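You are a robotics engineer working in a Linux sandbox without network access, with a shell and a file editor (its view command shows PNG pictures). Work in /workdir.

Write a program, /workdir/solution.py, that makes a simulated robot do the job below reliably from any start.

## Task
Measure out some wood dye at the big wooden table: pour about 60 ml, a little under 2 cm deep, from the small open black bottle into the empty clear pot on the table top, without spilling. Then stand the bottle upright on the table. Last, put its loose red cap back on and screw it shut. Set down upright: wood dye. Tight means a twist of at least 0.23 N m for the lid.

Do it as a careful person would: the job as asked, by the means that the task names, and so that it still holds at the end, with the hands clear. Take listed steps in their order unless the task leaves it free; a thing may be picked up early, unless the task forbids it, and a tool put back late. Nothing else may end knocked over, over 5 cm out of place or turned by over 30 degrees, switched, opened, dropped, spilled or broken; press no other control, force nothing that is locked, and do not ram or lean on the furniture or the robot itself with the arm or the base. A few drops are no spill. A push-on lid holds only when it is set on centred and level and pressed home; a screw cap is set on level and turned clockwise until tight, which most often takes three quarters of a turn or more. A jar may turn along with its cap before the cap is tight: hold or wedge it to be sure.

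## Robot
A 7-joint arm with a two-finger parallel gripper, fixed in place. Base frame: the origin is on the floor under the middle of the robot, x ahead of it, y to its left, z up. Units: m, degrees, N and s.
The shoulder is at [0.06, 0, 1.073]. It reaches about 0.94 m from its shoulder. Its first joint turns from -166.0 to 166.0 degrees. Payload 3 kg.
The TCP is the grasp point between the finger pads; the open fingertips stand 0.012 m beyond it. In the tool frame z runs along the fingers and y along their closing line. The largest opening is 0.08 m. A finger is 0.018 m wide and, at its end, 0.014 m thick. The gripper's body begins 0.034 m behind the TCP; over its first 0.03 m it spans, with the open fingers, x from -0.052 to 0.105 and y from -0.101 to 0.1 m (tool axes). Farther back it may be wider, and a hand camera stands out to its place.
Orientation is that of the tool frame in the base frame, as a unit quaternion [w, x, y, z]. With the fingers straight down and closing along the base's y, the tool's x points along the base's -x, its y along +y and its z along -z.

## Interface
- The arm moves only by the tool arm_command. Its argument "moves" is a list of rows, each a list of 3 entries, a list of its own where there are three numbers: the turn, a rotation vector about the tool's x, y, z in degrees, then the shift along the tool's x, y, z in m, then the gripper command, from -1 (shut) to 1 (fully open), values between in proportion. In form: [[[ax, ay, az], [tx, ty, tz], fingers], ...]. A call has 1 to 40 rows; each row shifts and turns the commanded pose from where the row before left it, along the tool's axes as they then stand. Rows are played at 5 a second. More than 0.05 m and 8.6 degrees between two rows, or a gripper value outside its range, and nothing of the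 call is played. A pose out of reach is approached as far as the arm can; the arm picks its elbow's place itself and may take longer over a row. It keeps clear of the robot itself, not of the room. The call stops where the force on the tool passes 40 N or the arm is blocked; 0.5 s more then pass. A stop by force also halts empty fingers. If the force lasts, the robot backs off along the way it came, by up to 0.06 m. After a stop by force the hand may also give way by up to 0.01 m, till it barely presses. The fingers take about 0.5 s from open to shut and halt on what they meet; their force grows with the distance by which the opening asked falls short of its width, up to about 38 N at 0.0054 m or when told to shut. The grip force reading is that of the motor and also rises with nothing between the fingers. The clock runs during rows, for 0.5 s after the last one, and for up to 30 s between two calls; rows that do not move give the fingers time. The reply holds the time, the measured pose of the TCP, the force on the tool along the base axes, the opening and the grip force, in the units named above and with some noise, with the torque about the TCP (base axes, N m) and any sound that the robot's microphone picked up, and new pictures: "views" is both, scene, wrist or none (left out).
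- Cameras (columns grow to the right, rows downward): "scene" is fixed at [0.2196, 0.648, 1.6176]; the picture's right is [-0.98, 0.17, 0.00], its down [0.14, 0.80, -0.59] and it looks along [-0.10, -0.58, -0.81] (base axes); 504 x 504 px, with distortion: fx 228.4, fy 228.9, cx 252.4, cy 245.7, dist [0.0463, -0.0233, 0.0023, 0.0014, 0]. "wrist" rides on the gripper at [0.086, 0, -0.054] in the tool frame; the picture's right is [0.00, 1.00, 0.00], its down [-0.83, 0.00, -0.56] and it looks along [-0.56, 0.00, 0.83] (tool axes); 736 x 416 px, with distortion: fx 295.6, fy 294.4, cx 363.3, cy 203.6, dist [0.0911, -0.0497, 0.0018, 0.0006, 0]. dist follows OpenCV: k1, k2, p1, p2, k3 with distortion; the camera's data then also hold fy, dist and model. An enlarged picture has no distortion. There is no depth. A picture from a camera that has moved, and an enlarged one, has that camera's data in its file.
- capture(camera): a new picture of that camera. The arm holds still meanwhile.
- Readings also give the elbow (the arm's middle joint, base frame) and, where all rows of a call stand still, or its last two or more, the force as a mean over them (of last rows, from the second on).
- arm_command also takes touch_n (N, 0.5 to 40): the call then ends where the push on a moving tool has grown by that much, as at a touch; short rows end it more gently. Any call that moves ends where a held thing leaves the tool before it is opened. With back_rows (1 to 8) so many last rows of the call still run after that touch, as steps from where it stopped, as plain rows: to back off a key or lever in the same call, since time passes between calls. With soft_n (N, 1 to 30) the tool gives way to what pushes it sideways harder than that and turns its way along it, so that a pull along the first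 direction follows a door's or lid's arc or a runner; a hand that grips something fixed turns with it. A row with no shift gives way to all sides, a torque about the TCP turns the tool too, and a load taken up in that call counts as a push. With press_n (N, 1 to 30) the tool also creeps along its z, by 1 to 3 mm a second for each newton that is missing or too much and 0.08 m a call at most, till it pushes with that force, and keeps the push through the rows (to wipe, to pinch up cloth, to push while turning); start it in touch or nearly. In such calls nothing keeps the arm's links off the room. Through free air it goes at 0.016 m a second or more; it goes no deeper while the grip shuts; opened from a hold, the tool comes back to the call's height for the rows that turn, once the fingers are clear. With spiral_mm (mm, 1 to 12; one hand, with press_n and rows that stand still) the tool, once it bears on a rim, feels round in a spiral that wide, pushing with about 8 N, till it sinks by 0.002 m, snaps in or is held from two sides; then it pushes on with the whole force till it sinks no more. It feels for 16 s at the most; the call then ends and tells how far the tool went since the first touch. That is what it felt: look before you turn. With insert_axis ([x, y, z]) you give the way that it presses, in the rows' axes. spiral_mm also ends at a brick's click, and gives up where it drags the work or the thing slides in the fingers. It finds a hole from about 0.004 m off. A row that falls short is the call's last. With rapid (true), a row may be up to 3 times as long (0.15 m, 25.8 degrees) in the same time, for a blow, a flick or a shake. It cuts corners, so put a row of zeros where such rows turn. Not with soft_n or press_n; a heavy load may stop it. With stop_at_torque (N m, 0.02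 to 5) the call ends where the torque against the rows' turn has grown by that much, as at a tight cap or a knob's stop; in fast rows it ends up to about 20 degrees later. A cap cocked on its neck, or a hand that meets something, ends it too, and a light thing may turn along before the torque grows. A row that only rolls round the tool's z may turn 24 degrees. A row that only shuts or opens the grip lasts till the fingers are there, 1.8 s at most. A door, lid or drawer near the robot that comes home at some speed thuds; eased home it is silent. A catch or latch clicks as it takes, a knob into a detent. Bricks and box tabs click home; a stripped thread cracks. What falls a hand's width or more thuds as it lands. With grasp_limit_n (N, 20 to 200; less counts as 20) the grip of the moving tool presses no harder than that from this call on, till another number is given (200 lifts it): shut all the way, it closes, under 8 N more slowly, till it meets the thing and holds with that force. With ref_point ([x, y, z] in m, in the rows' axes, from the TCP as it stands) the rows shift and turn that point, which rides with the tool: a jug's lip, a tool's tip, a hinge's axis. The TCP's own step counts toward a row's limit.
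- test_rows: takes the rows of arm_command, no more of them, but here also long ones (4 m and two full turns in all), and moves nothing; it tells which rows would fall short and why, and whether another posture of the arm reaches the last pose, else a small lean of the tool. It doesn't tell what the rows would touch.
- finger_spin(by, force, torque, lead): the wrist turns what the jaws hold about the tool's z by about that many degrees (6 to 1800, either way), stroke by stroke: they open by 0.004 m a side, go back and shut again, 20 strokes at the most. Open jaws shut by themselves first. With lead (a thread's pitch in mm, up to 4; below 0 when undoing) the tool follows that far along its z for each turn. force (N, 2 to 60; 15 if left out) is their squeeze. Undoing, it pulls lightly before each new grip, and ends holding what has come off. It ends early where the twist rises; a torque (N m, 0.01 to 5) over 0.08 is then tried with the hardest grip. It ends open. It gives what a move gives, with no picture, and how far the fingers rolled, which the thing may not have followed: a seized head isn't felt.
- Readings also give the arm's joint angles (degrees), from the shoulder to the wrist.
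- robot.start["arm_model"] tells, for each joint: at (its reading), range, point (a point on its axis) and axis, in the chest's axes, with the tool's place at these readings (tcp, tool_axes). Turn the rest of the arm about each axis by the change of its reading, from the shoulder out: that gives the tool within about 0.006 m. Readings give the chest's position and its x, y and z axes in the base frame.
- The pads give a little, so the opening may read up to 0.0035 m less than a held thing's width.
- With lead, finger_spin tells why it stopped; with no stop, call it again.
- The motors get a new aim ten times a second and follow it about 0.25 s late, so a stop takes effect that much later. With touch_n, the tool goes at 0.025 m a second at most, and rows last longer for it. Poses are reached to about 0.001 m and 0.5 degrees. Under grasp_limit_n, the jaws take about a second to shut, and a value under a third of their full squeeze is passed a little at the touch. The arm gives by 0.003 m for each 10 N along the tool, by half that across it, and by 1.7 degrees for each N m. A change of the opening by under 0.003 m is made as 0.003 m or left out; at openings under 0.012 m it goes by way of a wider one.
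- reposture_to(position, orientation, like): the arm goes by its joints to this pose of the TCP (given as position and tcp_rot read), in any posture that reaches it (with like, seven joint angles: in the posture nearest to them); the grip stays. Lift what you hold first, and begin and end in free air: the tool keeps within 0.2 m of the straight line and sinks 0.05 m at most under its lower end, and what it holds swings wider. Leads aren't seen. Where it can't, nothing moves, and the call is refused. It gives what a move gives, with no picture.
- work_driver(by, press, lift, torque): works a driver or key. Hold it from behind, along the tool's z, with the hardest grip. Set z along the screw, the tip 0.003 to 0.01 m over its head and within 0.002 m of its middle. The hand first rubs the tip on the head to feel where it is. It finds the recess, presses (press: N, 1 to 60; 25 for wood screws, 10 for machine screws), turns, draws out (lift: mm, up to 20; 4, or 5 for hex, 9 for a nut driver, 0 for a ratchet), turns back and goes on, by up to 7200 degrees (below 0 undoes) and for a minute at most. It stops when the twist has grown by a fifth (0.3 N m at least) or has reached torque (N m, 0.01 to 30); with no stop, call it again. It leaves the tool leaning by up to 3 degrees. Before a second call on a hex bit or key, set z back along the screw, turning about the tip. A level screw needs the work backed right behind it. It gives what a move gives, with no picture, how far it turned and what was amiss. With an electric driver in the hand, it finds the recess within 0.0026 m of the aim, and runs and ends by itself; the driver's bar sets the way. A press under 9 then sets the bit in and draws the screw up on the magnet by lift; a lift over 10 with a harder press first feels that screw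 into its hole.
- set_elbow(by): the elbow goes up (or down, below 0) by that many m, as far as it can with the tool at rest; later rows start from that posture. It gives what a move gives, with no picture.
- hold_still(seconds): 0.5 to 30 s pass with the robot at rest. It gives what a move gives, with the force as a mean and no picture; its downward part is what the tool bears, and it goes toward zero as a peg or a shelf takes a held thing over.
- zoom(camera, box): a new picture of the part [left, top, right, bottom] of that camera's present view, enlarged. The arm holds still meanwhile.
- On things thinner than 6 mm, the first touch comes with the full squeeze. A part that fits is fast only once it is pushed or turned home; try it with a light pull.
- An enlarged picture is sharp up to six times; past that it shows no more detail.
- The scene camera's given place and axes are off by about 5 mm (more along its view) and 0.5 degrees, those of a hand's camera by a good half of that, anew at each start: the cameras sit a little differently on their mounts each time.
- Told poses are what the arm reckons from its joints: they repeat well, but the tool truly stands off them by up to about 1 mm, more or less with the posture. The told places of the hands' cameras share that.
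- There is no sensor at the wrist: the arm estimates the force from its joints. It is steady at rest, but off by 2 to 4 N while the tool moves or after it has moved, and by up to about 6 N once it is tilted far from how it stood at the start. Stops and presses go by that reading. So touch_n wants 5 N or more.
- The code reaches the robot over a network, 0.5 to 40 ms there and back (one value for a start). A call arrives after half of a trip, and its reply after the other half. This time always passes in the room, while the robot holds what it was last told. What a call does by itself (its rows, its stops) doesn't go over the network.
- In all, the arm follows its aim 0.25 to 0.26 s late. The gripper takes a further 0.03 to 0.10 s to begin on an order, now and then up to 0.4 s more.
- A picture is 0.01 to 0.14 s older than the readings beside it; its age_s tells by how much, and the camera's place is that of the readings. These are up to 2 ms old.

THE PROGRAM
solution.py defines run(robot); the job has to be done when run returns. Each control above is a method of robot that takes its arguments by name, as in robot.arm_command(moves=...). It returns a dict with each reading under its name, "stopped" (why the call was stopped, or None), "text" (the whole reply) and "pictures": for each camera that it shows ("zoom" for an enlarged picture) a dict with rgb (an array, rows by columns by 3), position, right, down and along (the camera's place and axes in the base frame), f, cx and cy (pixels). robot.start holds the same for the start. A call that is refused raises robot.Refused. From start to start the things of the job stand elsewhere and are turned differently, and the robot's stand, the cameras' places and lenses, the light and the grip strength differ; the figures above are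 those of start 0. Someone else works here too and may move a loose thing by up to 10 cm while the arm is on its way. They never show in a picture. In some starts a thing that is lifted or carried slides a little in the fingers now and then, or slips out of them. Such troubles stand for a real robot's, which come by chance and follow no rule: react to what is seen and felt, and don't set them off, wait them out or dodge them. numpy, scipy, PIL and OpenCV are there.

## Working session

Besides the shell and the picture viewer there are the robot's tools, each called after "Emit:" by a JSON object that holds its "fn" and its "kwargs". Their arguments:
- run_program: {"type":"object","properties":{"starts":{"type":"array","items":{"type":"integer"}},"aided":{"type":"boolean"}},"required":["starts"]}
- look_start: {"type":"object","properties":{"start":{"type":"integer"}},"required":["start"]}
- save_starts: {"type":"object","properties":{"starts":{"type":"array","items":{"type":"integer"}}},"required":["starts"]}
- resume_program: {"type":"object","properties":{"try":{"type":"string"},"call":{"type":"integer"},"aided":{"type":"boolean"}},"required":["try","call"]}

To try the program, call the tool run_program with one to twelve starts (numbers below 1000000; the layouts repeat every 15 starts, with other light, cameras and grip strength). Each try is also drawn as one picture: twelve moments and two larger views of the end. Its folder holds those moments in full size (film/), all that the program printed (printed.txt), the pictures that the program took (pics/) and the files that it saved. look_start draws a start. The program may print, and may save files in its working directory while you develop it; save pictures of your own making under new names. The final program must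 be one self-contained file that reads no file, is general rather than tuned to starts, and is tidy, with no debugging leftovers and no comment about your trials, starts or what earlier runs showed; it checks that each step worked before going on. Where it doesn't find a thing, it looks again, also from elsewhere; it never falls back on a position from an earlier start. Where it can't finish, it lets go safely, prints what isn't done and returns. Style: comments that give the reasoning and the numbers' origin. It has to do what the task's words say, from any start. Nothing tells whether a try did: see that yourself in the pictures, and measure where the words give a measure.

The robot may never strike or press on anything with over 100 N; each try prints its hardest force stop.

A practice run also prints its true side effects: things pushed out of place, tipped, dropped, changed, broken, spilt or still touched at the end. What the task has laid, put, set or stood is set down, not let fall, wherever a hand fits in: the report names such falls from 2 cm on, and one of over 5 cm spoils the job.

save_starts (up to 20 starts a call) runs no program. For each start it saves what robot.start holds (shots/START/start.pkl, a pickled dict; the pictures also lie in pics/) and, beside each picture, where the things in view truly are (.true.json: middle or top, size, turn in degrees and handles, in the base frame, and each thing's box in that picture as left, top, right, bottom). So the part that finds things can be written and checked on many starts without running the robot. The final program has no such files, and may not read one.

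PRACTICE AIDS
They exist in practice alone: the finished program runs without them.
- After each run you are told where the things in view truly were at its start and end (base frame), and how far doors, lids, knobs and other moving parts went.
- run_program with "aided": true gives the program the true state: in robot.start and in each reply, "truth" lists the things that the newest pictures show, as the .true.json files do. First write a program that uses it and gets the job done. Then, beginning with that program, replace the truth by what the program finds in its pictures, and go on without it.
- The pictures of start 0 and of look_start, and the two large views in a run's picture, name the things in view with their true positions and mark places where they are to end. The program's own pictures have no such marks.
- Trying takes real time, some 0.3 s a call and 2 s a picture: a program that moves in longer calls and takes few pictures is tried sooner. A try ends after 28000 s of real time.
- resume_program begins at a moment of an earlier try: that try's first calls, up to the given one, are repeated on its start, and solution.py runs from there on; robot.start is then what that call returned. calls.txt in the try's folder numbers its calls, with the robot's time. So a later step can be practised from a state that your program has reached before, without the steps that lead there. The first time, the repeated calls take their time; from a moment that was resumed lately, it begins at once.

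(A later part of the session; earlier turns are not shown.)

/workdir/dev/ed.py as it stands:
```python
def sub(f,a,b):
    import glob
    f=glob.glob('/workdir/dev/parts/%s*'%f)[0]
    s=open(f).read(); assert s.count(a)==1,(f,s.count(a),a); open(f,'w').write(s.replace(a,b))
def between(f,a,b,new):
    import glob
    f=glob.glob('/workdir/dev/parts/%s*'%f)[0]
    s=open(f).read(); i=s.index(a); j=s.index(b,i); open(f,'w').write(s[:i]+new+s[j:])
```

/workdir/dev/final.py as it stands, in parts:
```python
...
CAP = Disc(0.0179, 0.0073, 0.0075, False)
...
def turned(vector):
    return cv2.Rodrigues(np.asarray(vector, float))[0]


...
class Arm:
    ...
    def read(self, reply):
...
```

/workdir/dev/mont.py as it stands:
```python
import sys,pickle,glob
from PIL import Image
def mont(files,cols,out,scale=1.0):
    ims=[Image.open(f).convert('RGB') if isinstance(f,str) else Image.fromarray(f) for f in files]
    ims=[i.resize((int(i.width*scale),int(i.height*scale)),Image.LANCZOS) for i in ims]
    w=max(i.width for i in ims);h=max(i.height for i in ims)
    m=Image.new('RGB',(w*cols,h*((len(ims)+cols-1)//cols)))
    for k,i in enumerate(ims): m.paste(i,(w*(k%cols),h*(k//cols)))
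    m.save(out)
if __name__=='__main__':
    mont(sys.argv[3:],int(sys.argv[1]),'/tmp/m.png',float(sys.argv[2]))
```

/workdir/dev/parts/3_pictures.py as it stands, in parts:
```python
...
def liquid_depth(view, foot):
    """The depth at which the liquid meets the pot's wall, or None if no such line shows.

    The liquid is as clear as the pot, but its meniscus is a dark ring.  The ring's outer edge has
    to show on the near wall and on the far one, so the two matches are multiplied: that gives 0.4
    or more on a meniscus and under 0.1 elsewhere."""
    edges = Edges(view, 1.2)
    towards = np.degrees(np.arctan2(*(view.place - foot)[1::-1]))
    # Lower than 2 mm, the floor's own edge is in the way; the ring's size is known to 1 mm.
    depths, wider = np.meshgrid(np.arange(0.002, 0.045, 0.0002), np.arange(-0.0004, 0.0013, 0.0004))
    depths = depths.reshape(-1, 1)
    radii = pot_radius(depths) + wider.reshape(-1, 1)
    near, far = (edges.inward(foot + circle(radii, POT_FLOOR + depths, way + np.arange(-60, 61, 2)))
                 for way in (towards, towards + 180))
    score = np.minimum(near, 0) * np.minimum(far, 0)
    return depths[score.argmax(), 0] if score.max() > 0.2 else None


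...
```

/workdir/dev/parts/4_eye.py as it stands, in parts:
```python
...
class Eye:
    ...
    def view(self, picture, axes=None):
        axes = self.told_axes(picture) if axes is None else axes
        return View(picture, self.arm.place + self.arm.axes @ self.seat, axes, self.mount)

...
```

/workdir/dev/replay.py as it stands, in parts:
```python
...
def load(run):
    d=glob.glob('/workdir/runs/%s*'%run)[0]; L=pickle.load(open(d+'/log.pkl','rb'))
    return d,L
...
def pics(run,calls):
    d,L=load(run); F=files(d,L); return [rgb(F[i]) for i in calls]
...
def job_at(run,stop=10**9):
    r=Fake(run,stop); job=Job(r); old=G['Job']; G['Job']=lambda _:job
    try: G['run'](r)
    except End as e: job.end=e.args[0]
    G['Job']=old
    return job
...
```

```bash
cd /workdir; python3 - <<'E'
exec(open('/workdir/dev/ed.py').read())
sub('3','''that gives 0.4
    or more on a meniscus and under 0.1 elsewhere.''','''that gives about
    0.5 on a meniscus and under 0.05 elsewhere.''')
sub('3','score.max() > 0.2 else None','score.max() > 0.15 else None')
E
for s in 11 9 12; do echo == $s; awk '/choose_spot/{f=1} f' runs/025_start$s/notes.txt | grep -v "screw\|look_at" | cut -c1-150 | head -$([ $s = 11 ] && echo 62 || echo 22); done; cat runs/025_start11/printed.txt
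```

```text
== 11
#181 choose_spot [439.7 474.7 868.8] from [442.3 471.7 868.8] -35 0.02687 (-20, np.float64(0.012793034071308995))
#185 held_collar [50.   0.1  1.5] 1.059
#187 touch_down False [438.6 473.8 959.8] -1.7
#188 touch_down True [438.7 474.5 950. ] 0.6
#192 follow collar [439.5 484.5 999.7] [-0. -0.] table 0.8688 [-0.9  4.5 -8.4  2.7  0.8 -2.3]
#198 follow cap [459.8 361.  876.3] [-0.1 -0. ] table 0.8688 [-0.8  4.4 -8.3  2.3  0.2 -2.1]
#201 follow cap [459.7 361.1 876.4] [-0.2  0.4] table 0.8689 [-1.   4.3 -8.1  1.9  0.7 -1.7]
#204 ease_down [ 0.6 -0.2  0.5]
#207 take_cap [0.1 0.  0. ] 0.0347
#210 follow collar [438.8 483.9 999.9] [-0.2 -0.2] table 0.8690 [-0.9  4.2 -8.2  1.6  0.6 -1.6]
#213 follow collar [ 438.8  483.9 1000. ] [ 0.  -0.1] table 0.8691 [-0.9  4.2 -8.2  1.6  0.5 -1.6]
#216 ease_down [-0.5  0.1  0.1]
#217 touch_down True [ 438.3  483.7 1031.7] 1.7
#217 seat_cap False 0.1626 -190.7
#221 follow collar [ 438.9  483.9 1000. ] [-0. -0.] table 0.8691 [-0.9  4.2 -8.2  1.6  0.5 -1.6]
#224 follow collar [438.9 484.  999.9] [0.  0.1] table 0.8690 [-0.9  4.2 -8.2  1.6  0.5 -1.6]
#227 ease_down [-1.  -0.5  0.2]
#228 touch_down True [ 438.4  483.8 1031.9] 1.2
#228 seat_cap False 0.1629 -194.6
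#232 follow collar [438.9 484.2 999.9] [-0. -0.] table 0.8690 [-0.9  4.2 -8.2  1.6  0.5 -1.6]
#235 follow collar [ 438.9  484.  1000. ] [-0.  -0.2] table 0.8691 [-0.9  4.2 -8.3  1.6  0.5 -1.6]
#238 ease_down [ 0.  -0.  -0.8]
#239 touch_down True [ 438.8  483.8 1031.7] 0.3
#239 seat_cap False 0.1626 -193.6
#243 touch_down False [460.2 360.6 896.2] 0.1
#244 touch_down True [460.6 360.8 886.9] 0.1
#252 find [ 439.5  484.7 1000. ]
#256 follow collar [439.3 484.8 999.9] [-0.2 -0. ] table 0.8690 [-0.9  4.2 -8.2  1.6  0.6 -1.8]
#260 follow collar [439.3 484.6 999.9] [-0.2 -0.4] table 0.8690 [-0.9  4.3 -8.2  1.7  0.7 -2. ]
#266 follow collar [439.2 484.7 999.9] [-0.2  0.3] table 0.8690 [-0.9  4.2 -8.2  1.7  0.6 -1.8]
#268 find [460.1 359.  876.5]
#273 follow collar [439.2 484.6 999.9] [-0.1 -0.2] table 0.8690 [-0.9  4.2 -8.2  1.7  0.7 -1.8]
#278 follow collar [439.3 484.6 999.9] [ 0.2 -0.3] table 0.8690 [-0.9  4.2 -8.3  1.6  0.5 -1.8]
#292 fit_pot [ 1.3 -1.4] 0.7684
#292 survey pot [616.6 197.2 869. ] ceiling 0.1804
#297 follow cap [460.2 358.8 876.5] [ 0.  -0.1] table 0.8690 [-1.   4.2 -8.4  1.4  0.8 -1.7]
#300 follow cap [460.1 358.9 876.6] [-0.1  0.4] table 0.8691 [-1.1  4.1 -8.3  1.2  1.1 -1.6]
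#303 ease_down [-0.2  0.7 -0.2]
#306 take_cap [0.5 0.  0. ] 0.0346
#309 follow collar [ 439.2  484.5 1000.1] [-0.2 -0.4] table 0.8692 [-1.1  4.  -8.4  0.7  1.  -1.6]
#312 follow collar [ 439.2  484.5 1000.2] [-0.4 -0.3] table 0.8693 [-1.   3.9 -8.6  0.3  0.8 -1.6]
#315 ease_down [ 0.5 -0.1 -0.2]
#316 touch_down True [ 439.   483.4 1031.8] 1.4
#316 seat_cap False 0.1625 -193.2
#320 follow collar [ 439.1  484.4 1000.2] [-0. -0.] table 0.8693 [-1.   3.9 -8.6  0.3  0.8 -1.6]
#323 follow collar [ 439.1  484.5 1000.2] [-0.   0.2] table 0.8693 [-1.   3.9 -8.6  0.3  0.8 -1.6]
#326 ease_down [ 1.  -0.3 -0.6]
#327 touch_down True [ 439.5  483.8 1031.8] -0.2
#327 seat_cap False 0.1625 -194.3
#331 follow collar [ 439.1  484.3 1000.2] [-0. -0.] table 0.8693 [-1.   3.9 -8.6  0.3  0.8 -1.6]
#334 follow collar [ 439.2  484.5 1000.2] [0.  0.2] table 0.8693 [-1.   3.9 -8.6  0.4  0.8 -1.6]
#337 ease_down [-0.6 -0.  -0.2]
#338 touch_down True [ 438.4  483.6 1022.5] -0.3
#338 seat_cap True 0.1532 -194.4
#351 ease_down [-0.1 -0.  -0.3]
#352 touch_down True [ 437.7  485.6 1033.8] 0.9
#364 ease_down [ 0.5 -0.  -0.5]
#365 touch_down True [ 440.8  488.8 1033.5] 0.7
== 9
#179 choose_spot [381.2 507.8 870.7] from [379.7 511.4 870.7] -35 0.03299 (-15, np.float64(0.01159527975292921))
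#183 held_collar [50.5 -0.4  2.5] 0.8758
#185 touch_down False [379.5 505.8 962.2] -0.3
#186 touch_down True [379.  505.9 951.1] 0.7
#190 follow collar [ 380.6  506.2 1001.6] [-0.1 -0. ] table 0.8707 [-3.8  4.1 -1.8  5.   1.2  0.5]
#196 follow cap [424.7 396.7 878.1] [0.  0.2] table 0.8706 [-3.7  4.4 -1.7  6.3  0.8 -1.1]
#199 follow cap [424.8 396.6 878.3] [0.5 0.2] table 0.8708 [-3.6  4.1 -1.7  5.   0.7 -2.1]
#202 ease_down [ 0.7 -0.2  0. ]
#205 take_cap [0.1 0.  0. ] 0.0347
#208 follow collar [ 381.1  506.5 1001.5] [0.1 0.2] table 0.8706 [-3.7  4.2 -1.6  5.4  0.9 -2.2]
#211 follow collar [ 380.9  506.5 1001.6] [-0.2 -0.1] table 0.8707 [-3.7  4.1 -1.6  5.3  0.9 -2.2]
#214 ease_down [-0.3  0.4 -0.2]
#215 touch_down True [ 380.6  506.8 1033.4] 1.4
#215 seat_cap False 0.1627 -191.8
#219 follow collar [ 380.8  506.4 1001.6] [-0. -0.] table 0.8707 [-3.7  4.1 -1.6  5.3  0.9 -2.2]
#222 follow collar [ 380.8  506.3 1001.6] [ 0.  -0.1] table 0.8707 [-3.7  4.1 -1.6  5.3  0.9 -2.2]
#225 ease_down [ 0.  -0.1  0.1]
#226 touch_down True [ 380.4  505.9 1024.1] 1
#226 seat_cap True 0.1534 -194.3
#239 ease_down [ 0.5 -0.2  0.1]
#240 touch_down True [ 380.2  507.1 1034.8] 0
#252 ease_down [-0.2  0.6 -0.1]
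== 12
#178 choose_spot [675.  105.  868.9] from [679.9  92.  868.9] -28 0.02281 (50, np.float64(0.011210556744876414))
#182 held_collar [51.1 -0.2  1.7] -0.1249
#184 touch_down False [673.8 105.1 959.4] -2.4
#185 touch_down True [673.5 105.1 948.6] -0.8
#189 follow collar [674.9 104.9 999.8] [-0.  0.] table 0.8689 [ 4.   0.8  0.5  5.6 -2.   5.1]
#195 follow cap [630.  -20.3 876.4] [0.1 0. ] table 0.8689 [ 4.   0.9  0.5  5.8 -2.   4.5]
#198 follow cap [630.  -20.3 876.9] [ 0.8 -0.9] table 0.8694 [ 3.9  0.1  0.5  3.1 -1.8  3.6]
#201 ease_down [-0.2  0.  -0.3]
#204 take_cap [0.5 0.  0. ] 0.0345
#207 follow collar [ 674.7  104.5 1000.4] [-0.1 -0.2] table 0.8695 [ 4.   0.   0.5  2.7 -2.   3.6]
#210 follow collar [ 674.8  104.4 1000.4] [ 0.1 -0.1] table 0.8695 [ 4.   0.   0.5  2.8 -1.9  3.7]
#213 ease_down [-0.3 -0.   0.3]
#214 touch_down True [ 674.8  104.3 1031.8] 0.3
#214 seat_cap False 0.1623 -188.7
#218 follow collar [ 674.6  104.1 1000.4] [-0. -0.] table 0.8695 [ 4.   0.   0.5  2.7 -1.9  3.7]
#221 follow collar [ 674.6  104.1 1000.4] [-0.1 -0.1] table 0.8695 [ 4.   0.   0.5  2.7 -1.9  3.6]
#224 ease_down [ 0.4 -0.  -0.4]
#225 touch_down True [ 674.1  104.7 1022.5] 0.3
#225 seat_cap True 0.153 -193.7
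#238 ease_down [-0.   0.5 -0.4]
#239 touch_down True [ 674.1  106.7 1034.1] 0.2
#251 ease_down [-0.5  0.3 -0.5]
The pot holds 64 ml.
The cap stood on the rim.
The cap stood on the rim.
The cap stood on the rim.
Setback: the cap does not go on the neck.
The cap stood on the rim.
The cap stood on the rim.
Done.
```

```bash
cd /workdir; cat > /tmp/s.py <<'E'
exec(open('/workdir/dev/replay.py').read())
import re
def T(L,i,name):
    if isinstance(L[i][2],str): return None
    for t in L[i][2].get('truth',[]):
        if t['name']==name and (name!='lid' or abs(t['size'][0]-0.036)<0.001): return t
d,L=load('025_start11')
print(T(L,192,'lid'),T(L,192,'wood dye bottle'))
for i in range(180,240):
    r=L[i][2]; b=T(L,i,'wood dye bottle'); c=T(L,i,'lid')
    key=lambda t:np.array(t.get('middle',t.get('top')))*1000 if t else None
    print(i,L[i][0][:6],np.array(r.get('position',[0,0,0]))*1000,r.get('finger_gap'),key(b),key(c))
E
python3 /tmp/s.py
```

```text
{'name': 'lid', 'centre': [0.46, 0.361, 0.878], 'size': [0.036, 0.036, 0.016], 'yaw': -135.0, 'tilt': 0, 'foot_top_z': [0.87, 0.886]} {'name': 'wood dye bottle', 'centre': [0.439, 0.485, 0.944], 'size': [0.06, 0.06, 0.148], 'yaw': -79.0, 'tilt': 0, 'foot_top_z': [0.87, 1.018]}Traceback (most recent call last):
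  File "/tmp/s.py", line 12, in <module>
    print(i,L[i][0][:6],np.array(r.get('position',[0,0,0]))*1000,r.get('finger_gap'),key(b),key(c))
                                                                                     ~~~^^^
  File "/tmp/s.py", line 11, in <lambda>
    key=lambda t:np.array(t.get('middle',t.get('top')))*1000 if t else None
                 ~~~~~~~~~~~~~~~~~~~~~~~~~~~~~~~~~~~~~~^~~~~
TypeError: unsupported operand type(s) for *: 'NoneType' and 'int'
```

```bash
cd /workdir; sed -i "s/np.array(t.get('middle',t.get('top')))\*1000/(np.array(t['centre'])*1000,t['tilt'])/; s/range(180,240)/range(181,226)/; s/^print(T(L,192.*//" /tmp/s.py; python3 /tmp/s.py | sed 's/array//g'; python3 - <<'E'
exec(open('/workdir/dev/replay.py').read())
d,L=load('025_start11')
for i in (188,189,190): print(L[i][1] if i>188 else '', L[i][2]['text'][:900])
E
```

```text
181 zoom [0 0 0] None (([389., 180., 973.]), 0) (([460., 361., 878.]), 0)
182 arm_co [ 388.7  180.3 1130.4] 0.0582 (([ 389.,  180., 1125.]), 0) (([460., 361., 878.]), 0)
183 arm_co [ 439.8  474.6 1130. ] 0.0582 (([ 440.,  475., 1124.]), 0) (([460., 361., 878.]), 0)
184 hold_s [ 439.8  474.2 1130.2] 0.0582 (([ 440.,  475., 1125.]), 0) (([460., 361., 878.]), 0)
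185 zoom [0 0 0] None (([ 440.,  475., 1125.]), 0) (([460., 361., 878.]), 0)
186 arm_co [ 438.7  475.  1129.7] 0.0582 (([ 439.,  475., 1124.]), 0) (([460., 361., 878.]), 0)
187 arm_co [438.6 473.8 959.8] 0.0582 (([439., 474., 954.]), 0) (([460., 361., 878.]), 0)
188 arm_co [438.7 474.5 950. ] 0.0582 (([440., 475., 944.]), 0) (([460., 361., 878.]), 0)
189 arm_co [438.6 474.5 950. ] 0.08 (([439., 485., 944.]), 0) (([460., 361., 878.]), 0)
190 arm_co [380.8 457.9 949.6] 0.08 (([439., 485., 944.]), 0) (([460., 361., 878.]), 0)
191 hold_s [380.8 457.4 949.7] 0.08 (([439., 485., 944.]), 0) (([460., 361., 878.]), 0)
192 zoom [0 0 0] None (([439., 485., 944.]), 0) (([460., 361., 878.]), 0)
193 arm_co [ 381.1  457.3 1198.7] 0.08 (([439., 485., 944.]), 0) (([460., 361., 878.]), 0)
194 repost [ 460.8  360.9 1199.1] 0.08 (([439., 485., 944.]), 0) (([460., 361., 878.]), 0)
195 arm_co [ 459.1  360.5 1198.2] 0.08 (([439., 485., 944.]), 0) (([460., 361., 878.]), 0)
196 arm_co [ 459.   361.2 1080.5] 0.056 (([439., 485., 944.]), 0) (([460., 361., 878.]), 0)
197 hold_s [ 458.9  361.1 1080.5] 0.056 (([439., 485., 944.]), 0) (([460., 361., 878.]), 0)
198 zoom [0 0 0] None (([439., 485., 944.]), 0) (([460., 361., 878.]), 0)
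199 arm_co [458.8 361.  913.1] 0.056 (([439., 485., 944.]), 0) (([460., 361., 878.]), 0)
200 hold_s [458.7 360.9 913.3] 0.056 (([439., 485., 944.]), 0) (([460., 361., 878.]), 0)
201 zoom [0 0 0] None (([439., 485., 944.]), 0) (([460., 361., 878.]), 0)
202 arm_co [459.3 361.8 903. ] 0.056 (([439., 485., 944.]), 0) (([460., 361., 878.]), 0)
203 arm_co [458.8 361.1 893.3] 0.056 (([439., 485., 944.]), 0) (([460., 361., 878.]), 0)
204 arm_co [460.1 361.2 884.4] 0.056 (([439., 485., 944.]), 0) (([460., 361., 878.]), 0)
205 arm_co [459.9 361.3 883.9] 0.0347 (([439., 485., 944.]), 0) (([460., 361., 878.]), 0)
206 arm_co [459.8 361.1 895.7] 0.0347 (([439., 485., 944.]), 0) (([459., 360., 890.]), 0)
207 arm_co [ 460.3  360.8 1075.7] 0.0347 (([439., 485., 944.]), 0) (([ 460.,  360., 1070.]), 0)
208 arm_co [ 441.   483.9 1075.9] 0.0346 (([439., 485., 944.]), 0) (([ 442.,  486., 1070.]), 0)
209 hold_s [ 440.8  483.8 1076. ] 0.0346 (([439., 485., 944.]), 0) (([ 442.,  486., 1070.]), 0)
210 zoom [0 0 0] None (([439., 485., 944.]), 0) (([ 442.,  486., 1070.]), 0)
211 arm_co [ 439.4  483.3 1044.4] 0.0346 (([439., 485., 944.]), 0) (([ 441.,  486., 1039.]), 0)
212 hold_s [ 439.4  483.4 1044.7] 0.0346 (([439., 485., 944.]), 0) (([ 441.,  486., 1039.]), 0)
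213 zoom [0 0 0] None (([439., 485., 944.]), 0) (([ 441.,  486., 1039.]), 0)
214 arm_co [ 438.6  484.2 1041.3] 0.0346 (([439., 485., 944.]), 0) (([ 440.,  487., 1035.]), 0)
215 arm_co [ 439.6  483.7 1038.2] 0.0346 (([439., 485., 944.]), 0) (([ 441.,  486., 1032.]), 0)
216 arm_co [ 438.3  483.8 1035.2] 0.0346 (([439., 485., 944.]), 0) (([ 439.,  486., 1029.]), 0)
217 arm_co [ 438.3  483.7 1031.7] 0.0346 (([439., 485., 944.]), 0) (([ 439.,  486., 1026.]), 0)
218 arm_co [ 438.4  483.5 1075.8] 0.0346 (([439., 485., 944.]), 0) (([ 439.,  486., 1070.]), 0)
219 arm_co [ 438.4  484.2 1076.1] 0.0346 (([439., 485., 944.]), 0) (([ 439.,  487., 1070.]), 0)
220 hold_s [ 438.4  484.1 1076. ] 0.0346 (([439., 485., 944.]), 0) (([ 439.,  487., 1070.]), 0)
221 zoom [0 0 0] None (([439., 485., 944.]), 0) (([ 439.,  487., 1070.]), 0)
222 arm_co [ 439.2  483.7 1044.8] 0.0346 (([439., 485., 944.]), 0) (([ 440.,  486., 1039.]), 0)
223 hold_s [ 439.3  483.8 1045.1] 0.0346 (([439., 485., 944.]), 0) (([ 440.,  486., 1039.]), 0)
224 zoom [0 0 0] None (([439., 485., 944.]), 0) (([ 440.,  486., 1039.]), 0)
225 arm_co [ 438.5  484.3 1042. ] 0.0346 (([439., 485., 944.]), 0) (([ 439.,  487., 1036.]), 0)
 time: 244.3
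position: [0.4387, 0.4745, 0.95]
tcp_rot: [-0.099, 0.7, 0.1, 0.7]
contact_force: [1.0, -2.6, 0.6]
moment: [-0.03, 0.07, 0.23]
finger_gap: 0.0582
finger_force: 34.5
joint angles: [34.0, 23.2, 30.2, 134.5, -134.3, 80.4, -26.1]
elbow: [0.194, 0.1408, 1.335]
joints allow a turn about the tool's z of: [170.0, -190.0]
chest position: [-0.0, 0.0001, 1.0732]
chest axes: [[1.0, 0.0, 0.0], [0.0, 1.0, 0.0], [0.0, 0.0, 1.0]]
stopped in row 14: the force on the tool changed by as much as was asked; the commanded pose now lies on the row's line, as far along as the tool got
{'moves': [[[0, 0, 0], [0, 0, 0], 1.0]]} time: 245.2
position: [0.4386, 0.4745, 0.95]
tcp_rot: [-0.098, 0.7, 0.1, 0.7]
contact_force: [1.0, -1.9, 0.3]
mean force: [1.06, -2.06, 0.37]
moment: [-0.01, 0.04, 0.19]
finger_gap: 0.08
finger_force: 0.0
joint angles: [34.0, 23.2, 30.2, 134.5, -134.3, 80.4, -26.1]
elbow: [0.194, 0.1408, 1.335]
joints allow a turn about the tool's z of: [170.0, -190.0]
chest position: [-0.0, 0.0001, 1.0732]
chest axes: [[1.0, 0.0, 0.0], [0.0, 1.0, 0.0], [0.0, 0.0, 1.0]]
{'moves': [[[0.0, 0.0, 0.0], [-2.4365309131381893e-06, 3.4323874892057865e-05, -0.01199995066385398], 1.0], [[0.0, 0.0, 0.0], [-2.4365309131381893e-06, 3.4323874892057865e-05, -0.01199995066385398], 1.0], [[0.0, 0.0, 0.0], [-2.4365309131381893e-06, 3.4323874892057865e-05, -0.01199995066385398], 1.0], [[0.0, 0.0, 0.0], [-2.4365309131381893e-06, 3.4323874892057865e-05, -0.01199995066385398], 1.0], [[0.0, 0.0, 0.0], [-2.4365309131381893e-06, 3.4323874892057865e-05, -0.01199995066385398], 1.0]]} time: 246.7
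position: [0.3808, 0.4579, 0.9496]
tcp_rot: [-0.098, 0.7, 0.1, 0.7]
contact_force: [2.0, -2.3, 0.8]
moment: [0.1, 0.01, 0.3]
finger_gap: 0.08
finger_force: 0.0
joint angles: [36.9, 19.2, 33.6, 141.6, -128.0, 84.5, -24.1]
elbow: [0.1671, 0.138, 1.3491]
joints allow a turn about the tool's z of: [170.0, -180.0]
chest position: [-0.0, 0.0, 1.0732]
chest axes: [[1.0, 0.0, 0.0], [0.0, 1.0, 0.0], [0.0, 0.0, 1.0]]
```

```bash
cd /workdir; cat > /tmp/s.py <<'E'
exec(open('/workdir/dev/replay.py').read())
import re
def T(L,i,name):
    if isinstance(L[i][2],str): return None
    for t in L[i][2].get('truth',[]):
        if t['name']==name and (name!='lid' or abs(t['size'][0]-0.036)<0.001): return t
R=lambda r:Rotation.from_quat(np.roll(r['tcp_rot'],-1)).as_matrix()
num=lambda s:[float(x) for x in re.findall(r'-?\d+\.?\d*(?:e[-+]?\d+)?',s)]
ims=[]
for dd in sorted(glob.glob('/workdir/runs/02[345]_*')):
    run=dd.split('/')[-1]; d,L=load(run); N=open(d+'/notes.txt').read().splitlines()
    idx=lambda k:[(int(n.split()[0][1:]),n.split(k,1)[1]) for n in N if n.split()[1]==k]
    for i,v in idx('take_cap'):
        j,sv=[x for x in idx('seat_cap') if x[0]>i][0]
        if not T(L,i,'lid'): continue
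        D=lambda ks:np.mean([np.array(T(L,k,'lid')['centre'])-L[k][2]['position'] for k in ks if 'position' in L[k][2] and T(L,k,'lid')],0)*1000
        d1,d2=D([i-1,i]),D(range(i+1,j)); R1,R2=R(L[i][2]),R(L[j-1][2])
        x=np.linalg.lstsq(np.block([[R1[:2,:2],np.eye(2)],[R2[:2,:2],np.eye(2)]]),np.r_[d1[:2],d2[:2]],rcond=None)[0]
        yaw=[T(L,k,'lid')['yaw'] for k in (i-3,i-2,i-1)]
        print(run,'est',v.split(']')[0],'true off',x[:2],'e',x[2:],'dz',d2[2].round(1),'dturn %.0f'%np.degrees(np.arccos(R1[:,0]@R2[:,0])),'yaw',yaw,'rel %.0f'%((yaw[2]-np.degrees(np.arctan2(R1[1,0],R1[0,0])))%360),'tilt',T(L,j-1,'lid')['tilt'],sv[:14])
        if run[-2:] in('11','t9','12') and len(ims)<6: ims+=pics(run,[i-6,j-4])
mont([cv2.resize(a,(620,int(a.shape[0]*620/a.shape[1]))) for a in ims],2,'/tmp/m.png',1)
E
python3 /tmp/s.py
```

```text
024_start0 est  [-0.1  0.   0.  true off [0.2 0.1] e [-0.4 -0.6] dz -9.5 dturn 103 yaw [-135.0, -135.0, -135.0] rel 53 tilt 0  True 0.1559 -
024_start7 est  [0.5 0.  0.  true off [0.9 0.3] e [-1.   0.6] dz -7.9 dturn 104 yaw [-135.0, -135.0, -135.0] rel 53 tilt 0  True 0.1541 -
025_start10 est  [0.2 0.  0.  true off [1.1 0. ] e [ 0.8 -0.7] dz -6.0 dturn 101 yaw [-135.0, -135.0, -135.0] rel 58 tilt 0  True 0.153 -1
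025_start11 est  [0.1 0.  0.  true off [1.9 0.1] e [0.4 0.7] dz -6.0 dturn 176 yaw [-135.0, -135.0, -135.0] rel 343 tilt 0  False 0.1626 
025_start11 est  [0.5 0.  0.  true off [1.6 0. ] e [0.1 0.1] dz -5.9 dturn 175 yaw [-140.0, -140.0, -140.0] rel 338 tilt 0  False 0.1625 
025_start12 est  [0.5 0.  0.  true off [1.9 0. ] e [-0.1  0.2] dz -5.8 dturn 102 yaw [180.0, 180.0, 180.0] rel 52 tilt 0  False 0.1623 
025_start13 est  [-0.1  0.   0.  true off [0.4 0.2] e [-0.2 -0. ] dz -6.3 dturn 134 yaw [-135.0, -135.0, -135.0] rel 23 tilt 0  True 0.1538 -
025_start9 est  [0.1 0.  0.  true off [ 1.3 -0.1] e [ 0.1 -0.2] dz -7.5 dturn 170 yaw [-135.0, -135.0, -135.0] rel 342 tilt 0  False 0.1627 
```

View /tmp/m.png

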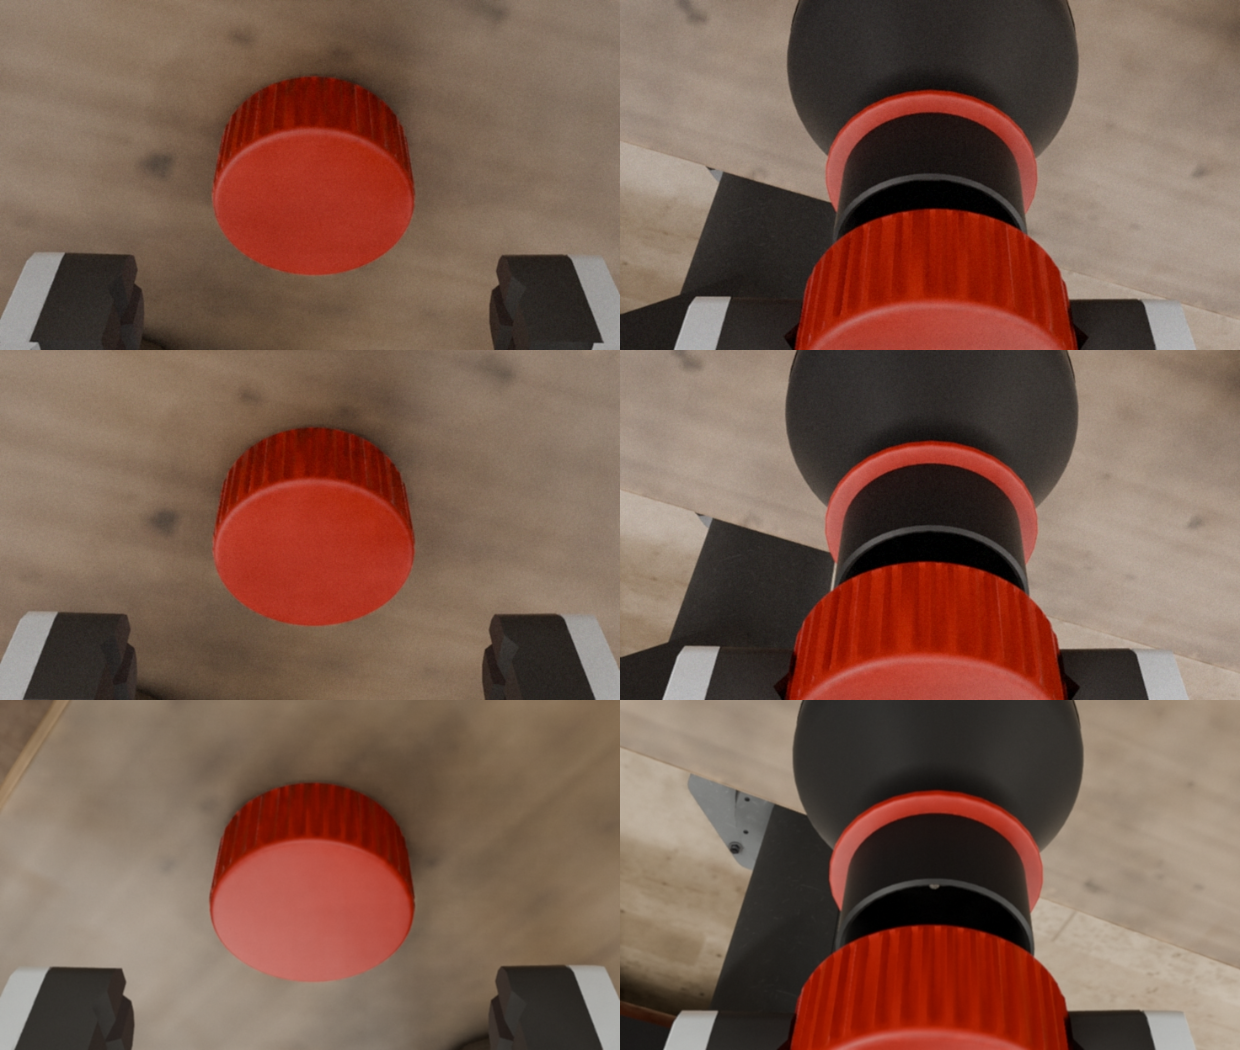

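```bash
cd /workdir; cat > dev/aim.py <<'E'
exec(open('/workdir/dev/replay.py').read())
import re,io,contextlib
def T(L,i,name):
    if isinstance(L[i][2],str): return None
    for t in L[i][2].get('truth',[]):
        if t['name']==name and (name!='lid' or abs(t['size'][0]-0.036)<0.001): return t
R=lambda r:Rotation.from_quat(np.roll(r['tcp_rot'],-1)).as_matrix()
def gather(run):
    d,L=load(run); N=open(d+'/notes.txt').read().splitlines()
    idx=lambda k:[(int(n.split()[0][1:]),n.split(k,1)[1]) for n in N if n.split()[1]==k and 'SETBACK' not in n]
    if not idx('seat_cap'): return None
    i=idx('take_cap')[0][0]; j=idx('seat_cap')[0][0]
    if not T(L,i,'lid'): return None
    D=lambda ks:np.mean([np.array(T(L,k,'lid')['centre'])-L[k][2]['position'] for k in ks if 'position' in L[k][2] and T(L,k,'lid')],0)
    d1,d2=D([i-1,i]),D(range(i+1,j)); R1,R2=R(L[i][2]),R(L[j-1][2])
    x=np.linalg.lstsq(np.block([[R1[:2,:2],np.eye(2)],[R2[:2,:2],np.eye(2)]]),np.r_[d1[:2],d2[:2]],rcond=None)[0]
    with contextlib.redirect_stdout(io.StringIO()): job=job_at(run,j-4)
    if job.end[0]!=j-3: print(run,'diverged',job.end); return None
    strip=lambda o:dict(place=o.view.told_place,axes=o.view.told_axes,rays=o.own_rays)
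    return dict(run=run,off=x[:2],e=x[2:],d2=d2,R1=R1,R2=R2,grip=np.array(L[i-2][2]['position']),bottle=np.array(T(L,j-1,'wood dye bottle')['centre']),
      marks=[dict(cap=m.disc is CAP,centre=m.centre,outs=[strip(o) for o in m.outlines]) for m in job.eye.marks],mount=job.eye.mount.copy(),table=job.eye.table)
if __name__=='__main__':
    out=[g for g in (gather(d.split('/')[-1]) for d in sorted(glob.glob('/workdir/runs/'+sys.argv[1]))) if g]
    pickle.dump(out,open(sys.argv[2],'wb')); print(len(out))
E
time python3 dev/aim.py '02[45]_*' /tmp/aim1.pkl
```

```text
025_start11 diverged (4, 'reposture_to')
025_start12 diverged (19, 'zoom')
025_start13 diverged (5, 'zoom')
025_start9 diverged (169, 'arm_command')
3
real	0m31.593s
user	0m36.430s
sys	0m6.463s
```

```bash
cd /workdir; ls shots | sort -n | tr '\n' ' '; python3 - <<'E'
import pickle,json,glob,numpy as np
for s in sorted(int(x.split('/')[-1]) for x in glob.glob('/workdir/shots/*')):
    st=pickle.load(open(f'/workdir/shots/{s}/start.pkl','rb'))
    T={}
    for f in glob.glob(f'/workdir/shots/{s}/pics/*.true.json')+glob.glob(f'/workdir/shots/{s}/*.true.json'):
        j=json.load(open(f)); j=j if isinstance(j,list) else j.get('things',j)
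        for t in j:
            if t['name']=='wood dye bottle': T['b']=t['centre']; T['w']=T.get('w',False) or 'wrist' in f
    p=np.array(st['position']); b=np.array(T.get('b',[0,0,0]))
    pol=lambda p:(round(float(np.degrees(np.arctan2(p[1],p[0]-.06)))),round(float(np.hypot(p[1],p[0]-.06)),2),round(float(p[2]),3))
    print(s,pol(p),round(st['chest position'][2],3),pol(b),T.get('w'))
E
for s in 3 8 14; do cat runs/025_start$s/printed.txt | cut -c1-160 | tail -12; done
```

```text
0 1 2 3 4 5 6 7 8 9 10 11 12 13 14 0 (17, 0.35, 1.271) 1.073 (54, 0.57, 0.944) True
1 (27, 0.47, 1.216) 1.073 (54, 0.61, 0.944) True
2 (79, 0.5, 1.228) 1.073 (50, 0.71, 0.944) True
3 (85, 0.51, 1.287) 1.073 (50, 0.62, 0.944) True
4 (43, 0.37, 1.28) 1.073 (46, 0.52, 0.944) True
5 (39, 0.38, 1.19) 1.073 (50, 0.59, 0.944) True
6 (70, 0.53, 1.195) 1.073 (56, 0.59, 0.944) True
7 (52, 0.4, 1.288) 1.073 (52, 0.55, 0.944) True
8 (-2, 0.37, 1.235) 1.073 (53, 0.63, 0.944) True
9 (59, 0.46, 1.278) 1.073 (58, 0.6, 0.944) True
10 (33, 0.49, 1.226) 1.073 (52, 0.67, 0.944) True
11 (56, 0.35, 1.187) 1.073 (51, 0.61, 0.944) True
12 (-1, 0.35, 1.19) 1.073 (8, 0.63, 0.944) True
13 (23, 0.47, 1.202) 1.073 (50, 0.54, 0.944) True
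14 (-2, 0.48, 1.199) 1.073 (50, 0.66, 0.944) True
Setback: the bottle is not where it was.
Setback: the bottle is not where it was.
Setback: the arm fell short of a pose.
Setback: the arm fell short of a pose.
Setback: the arm fell short of a pose.
Setback: the arm fell short of a pose.
Setback: the arm fell short of a pose.
Setback: the arm fell short of a pose.
Not done: measuring out the dye and standing the bottle; putting the cap on; screwing it down; tightening it; taking the hand away.
    try: _run(_Rec(robot))
         ~~~~^^^^^^^^^^^^^
  File "solution.py", line 1254, in run
    while steps and job.persist(*steps[0][:2]):
                    ~~~~~~~~~~~^^^^^^^^^^^^^^^
  File "solution.py", line 1239, in persist
    self.let_go()
    ~~~~~~~~~~~^^
  File "solution.py", line 1230, in let_go
    arm.move((within_reach(self.above(arm.aim[0], self.ceiling + 0.03), 1), arm.aim[1]))
                                                  ~~~~~~~~~~~~~^~~~~~
TypeError: unsupported operand type(s) for +: 'NoneType' and 'float'
Setback: it found no way there; nothing moved.
Setback: it found no way there; nothing moved.
Setback: it found no way there; nothing moved.
Setback: it found no way there; nothing moved.
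Setback: it found no way there; nothing moved.
Setback: it found no way there; nothing moved.
Not done: measuring out the dye and standing the bottle; putting the cap on; screwing it down; tightening it.
```

```bash
cd /workdir; python3 - <<'E'
import sys,glob; sys.path.insert(0,'dev')
from mont import mont
from PIL import Image; import numpy as np
mont([np.array(Image.open(glob.glob(f'shots/{s}/pics/*scene.png')[0]).convert('RGB')) for s in (0,3,12)],3,'/tmp/m.png',1)
E
```

```text
(no output)
```

View /tmp/m.png

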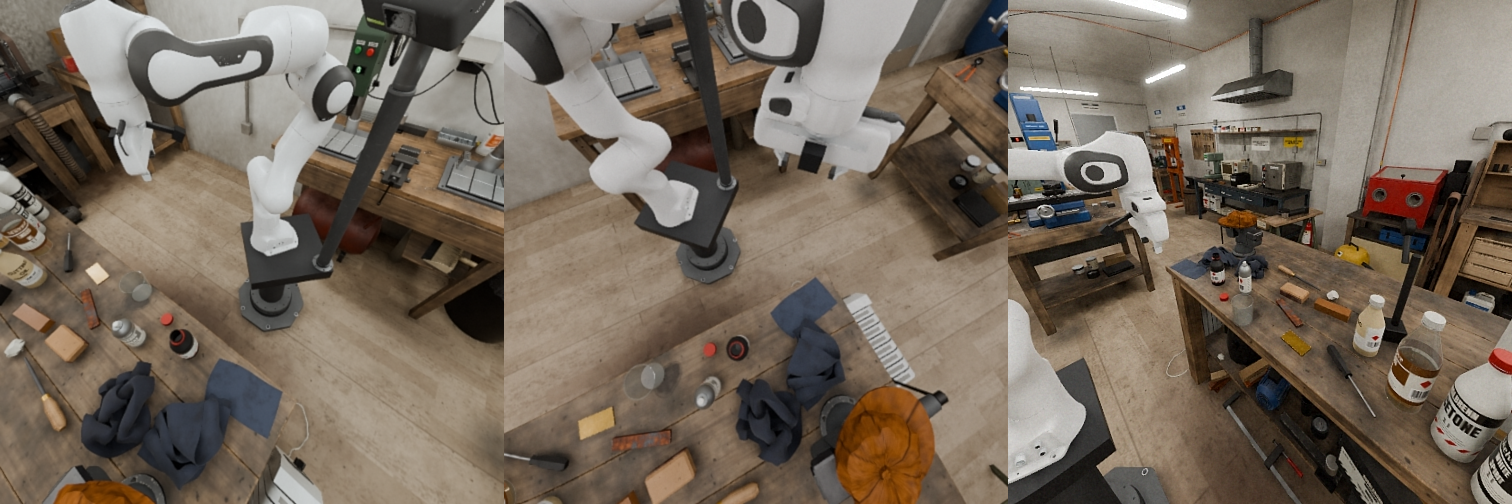

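```bash
cd /workdir; cat > /tmp/s.py <<'E'
exec(open('/workdir/dev/replay.py').read())
R=lambda q:Rotation.from_quat(np.roll(q,-1)).as_matrix()
seqs=[]
for run in ['025_start11','025_start12','025_start9','025_start10','025_start13','024_start0','024_start7']:
    d,L=load(run); N=open(d+'/notes.txt').read().splitlines()
    ed=[int(n.split()[0][1:]) for n in N if n.split()[1]=='ease_down']
    for i in ed:
        # commanded shifts relative to the hover pose
        k0=i-3
        while 'position' not in L[k0][2]: k0-=1
        P=np.array(L[k0][2]['position']); A=R(L[k0][2]['tcp_rot']); e=[]
        for k in range(i-2,i+2):
            for t,s,g in L[k][1]['moves']:
                P=P+A@np.array(s); A=A@turned(np.radians(t))
            e.append((np.array(L[k][2]['position'])-P)[:2]*1000)
        seqs.append(e)
S=np.array(seqs); print(S.shape); print(S[:12].reshape(12,-1))
X=S.transpose(0,2,1).reshape(-1,4); np.set_printoptions(precision=2); print(np.cov(X.T)); print('diff sd',np.diff(X,axis=1).std(0),'1-3',(X[:,2]-X[:,0]).std())
E
python3 /tmp/s.py
```

```text
(36, 4, 2)
[[-0.2  0.4 -0.9  0.1 -0.2 -0.1 -0.4 -0. ]
 [-0.2  0.5  0.6  0.5  0.1  0.5  0.1  0.4]
 [-0.4  0.3  0.4  0.2 -0.7 -0.3 -0.1  0. ]
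 [-0.2 -0.   0.  -0.3  0.  -0.3 -0.1 -0.1]
 [-0.1  0.3  0.7 -0.9  0.5 -0.2  0.6 -0.2]
 [ 0.5 -0.1  0.1  0.4  0.6  0.3  0.5  0.1]
 [ 0.6  0.   0.2  0.4  1.2  0.1  0.9  0. ]
 [-0.2  0.3  0.6  0.  -0.  -0.  -0.1 -0.5]
 [-0.2  0.4 -0.6 -0.  -0.8 -0.  -0.6  0.1]
 [-0.7 -0.1 -1.   0.2 -0.5  0.1 -0.5  0.1]
 [-0.2 -0.8 -0.7 -0.5 -1.  -0.5 -0.4 -0.9]
 [ 0.1 -0.1 -0.  -0.1 -0.3 -0.1  0.3  0.1]]
[[0.15 0.07 0.08 0.05]
 [0.07 0.23 0.13 0.09]
 [0.08 0.13 0.21 0.13]
 [0.05 0.09 0.13 0.15]]
diff sd [0.49 0.42 0.32] 1-3 0.45507306551618837
```

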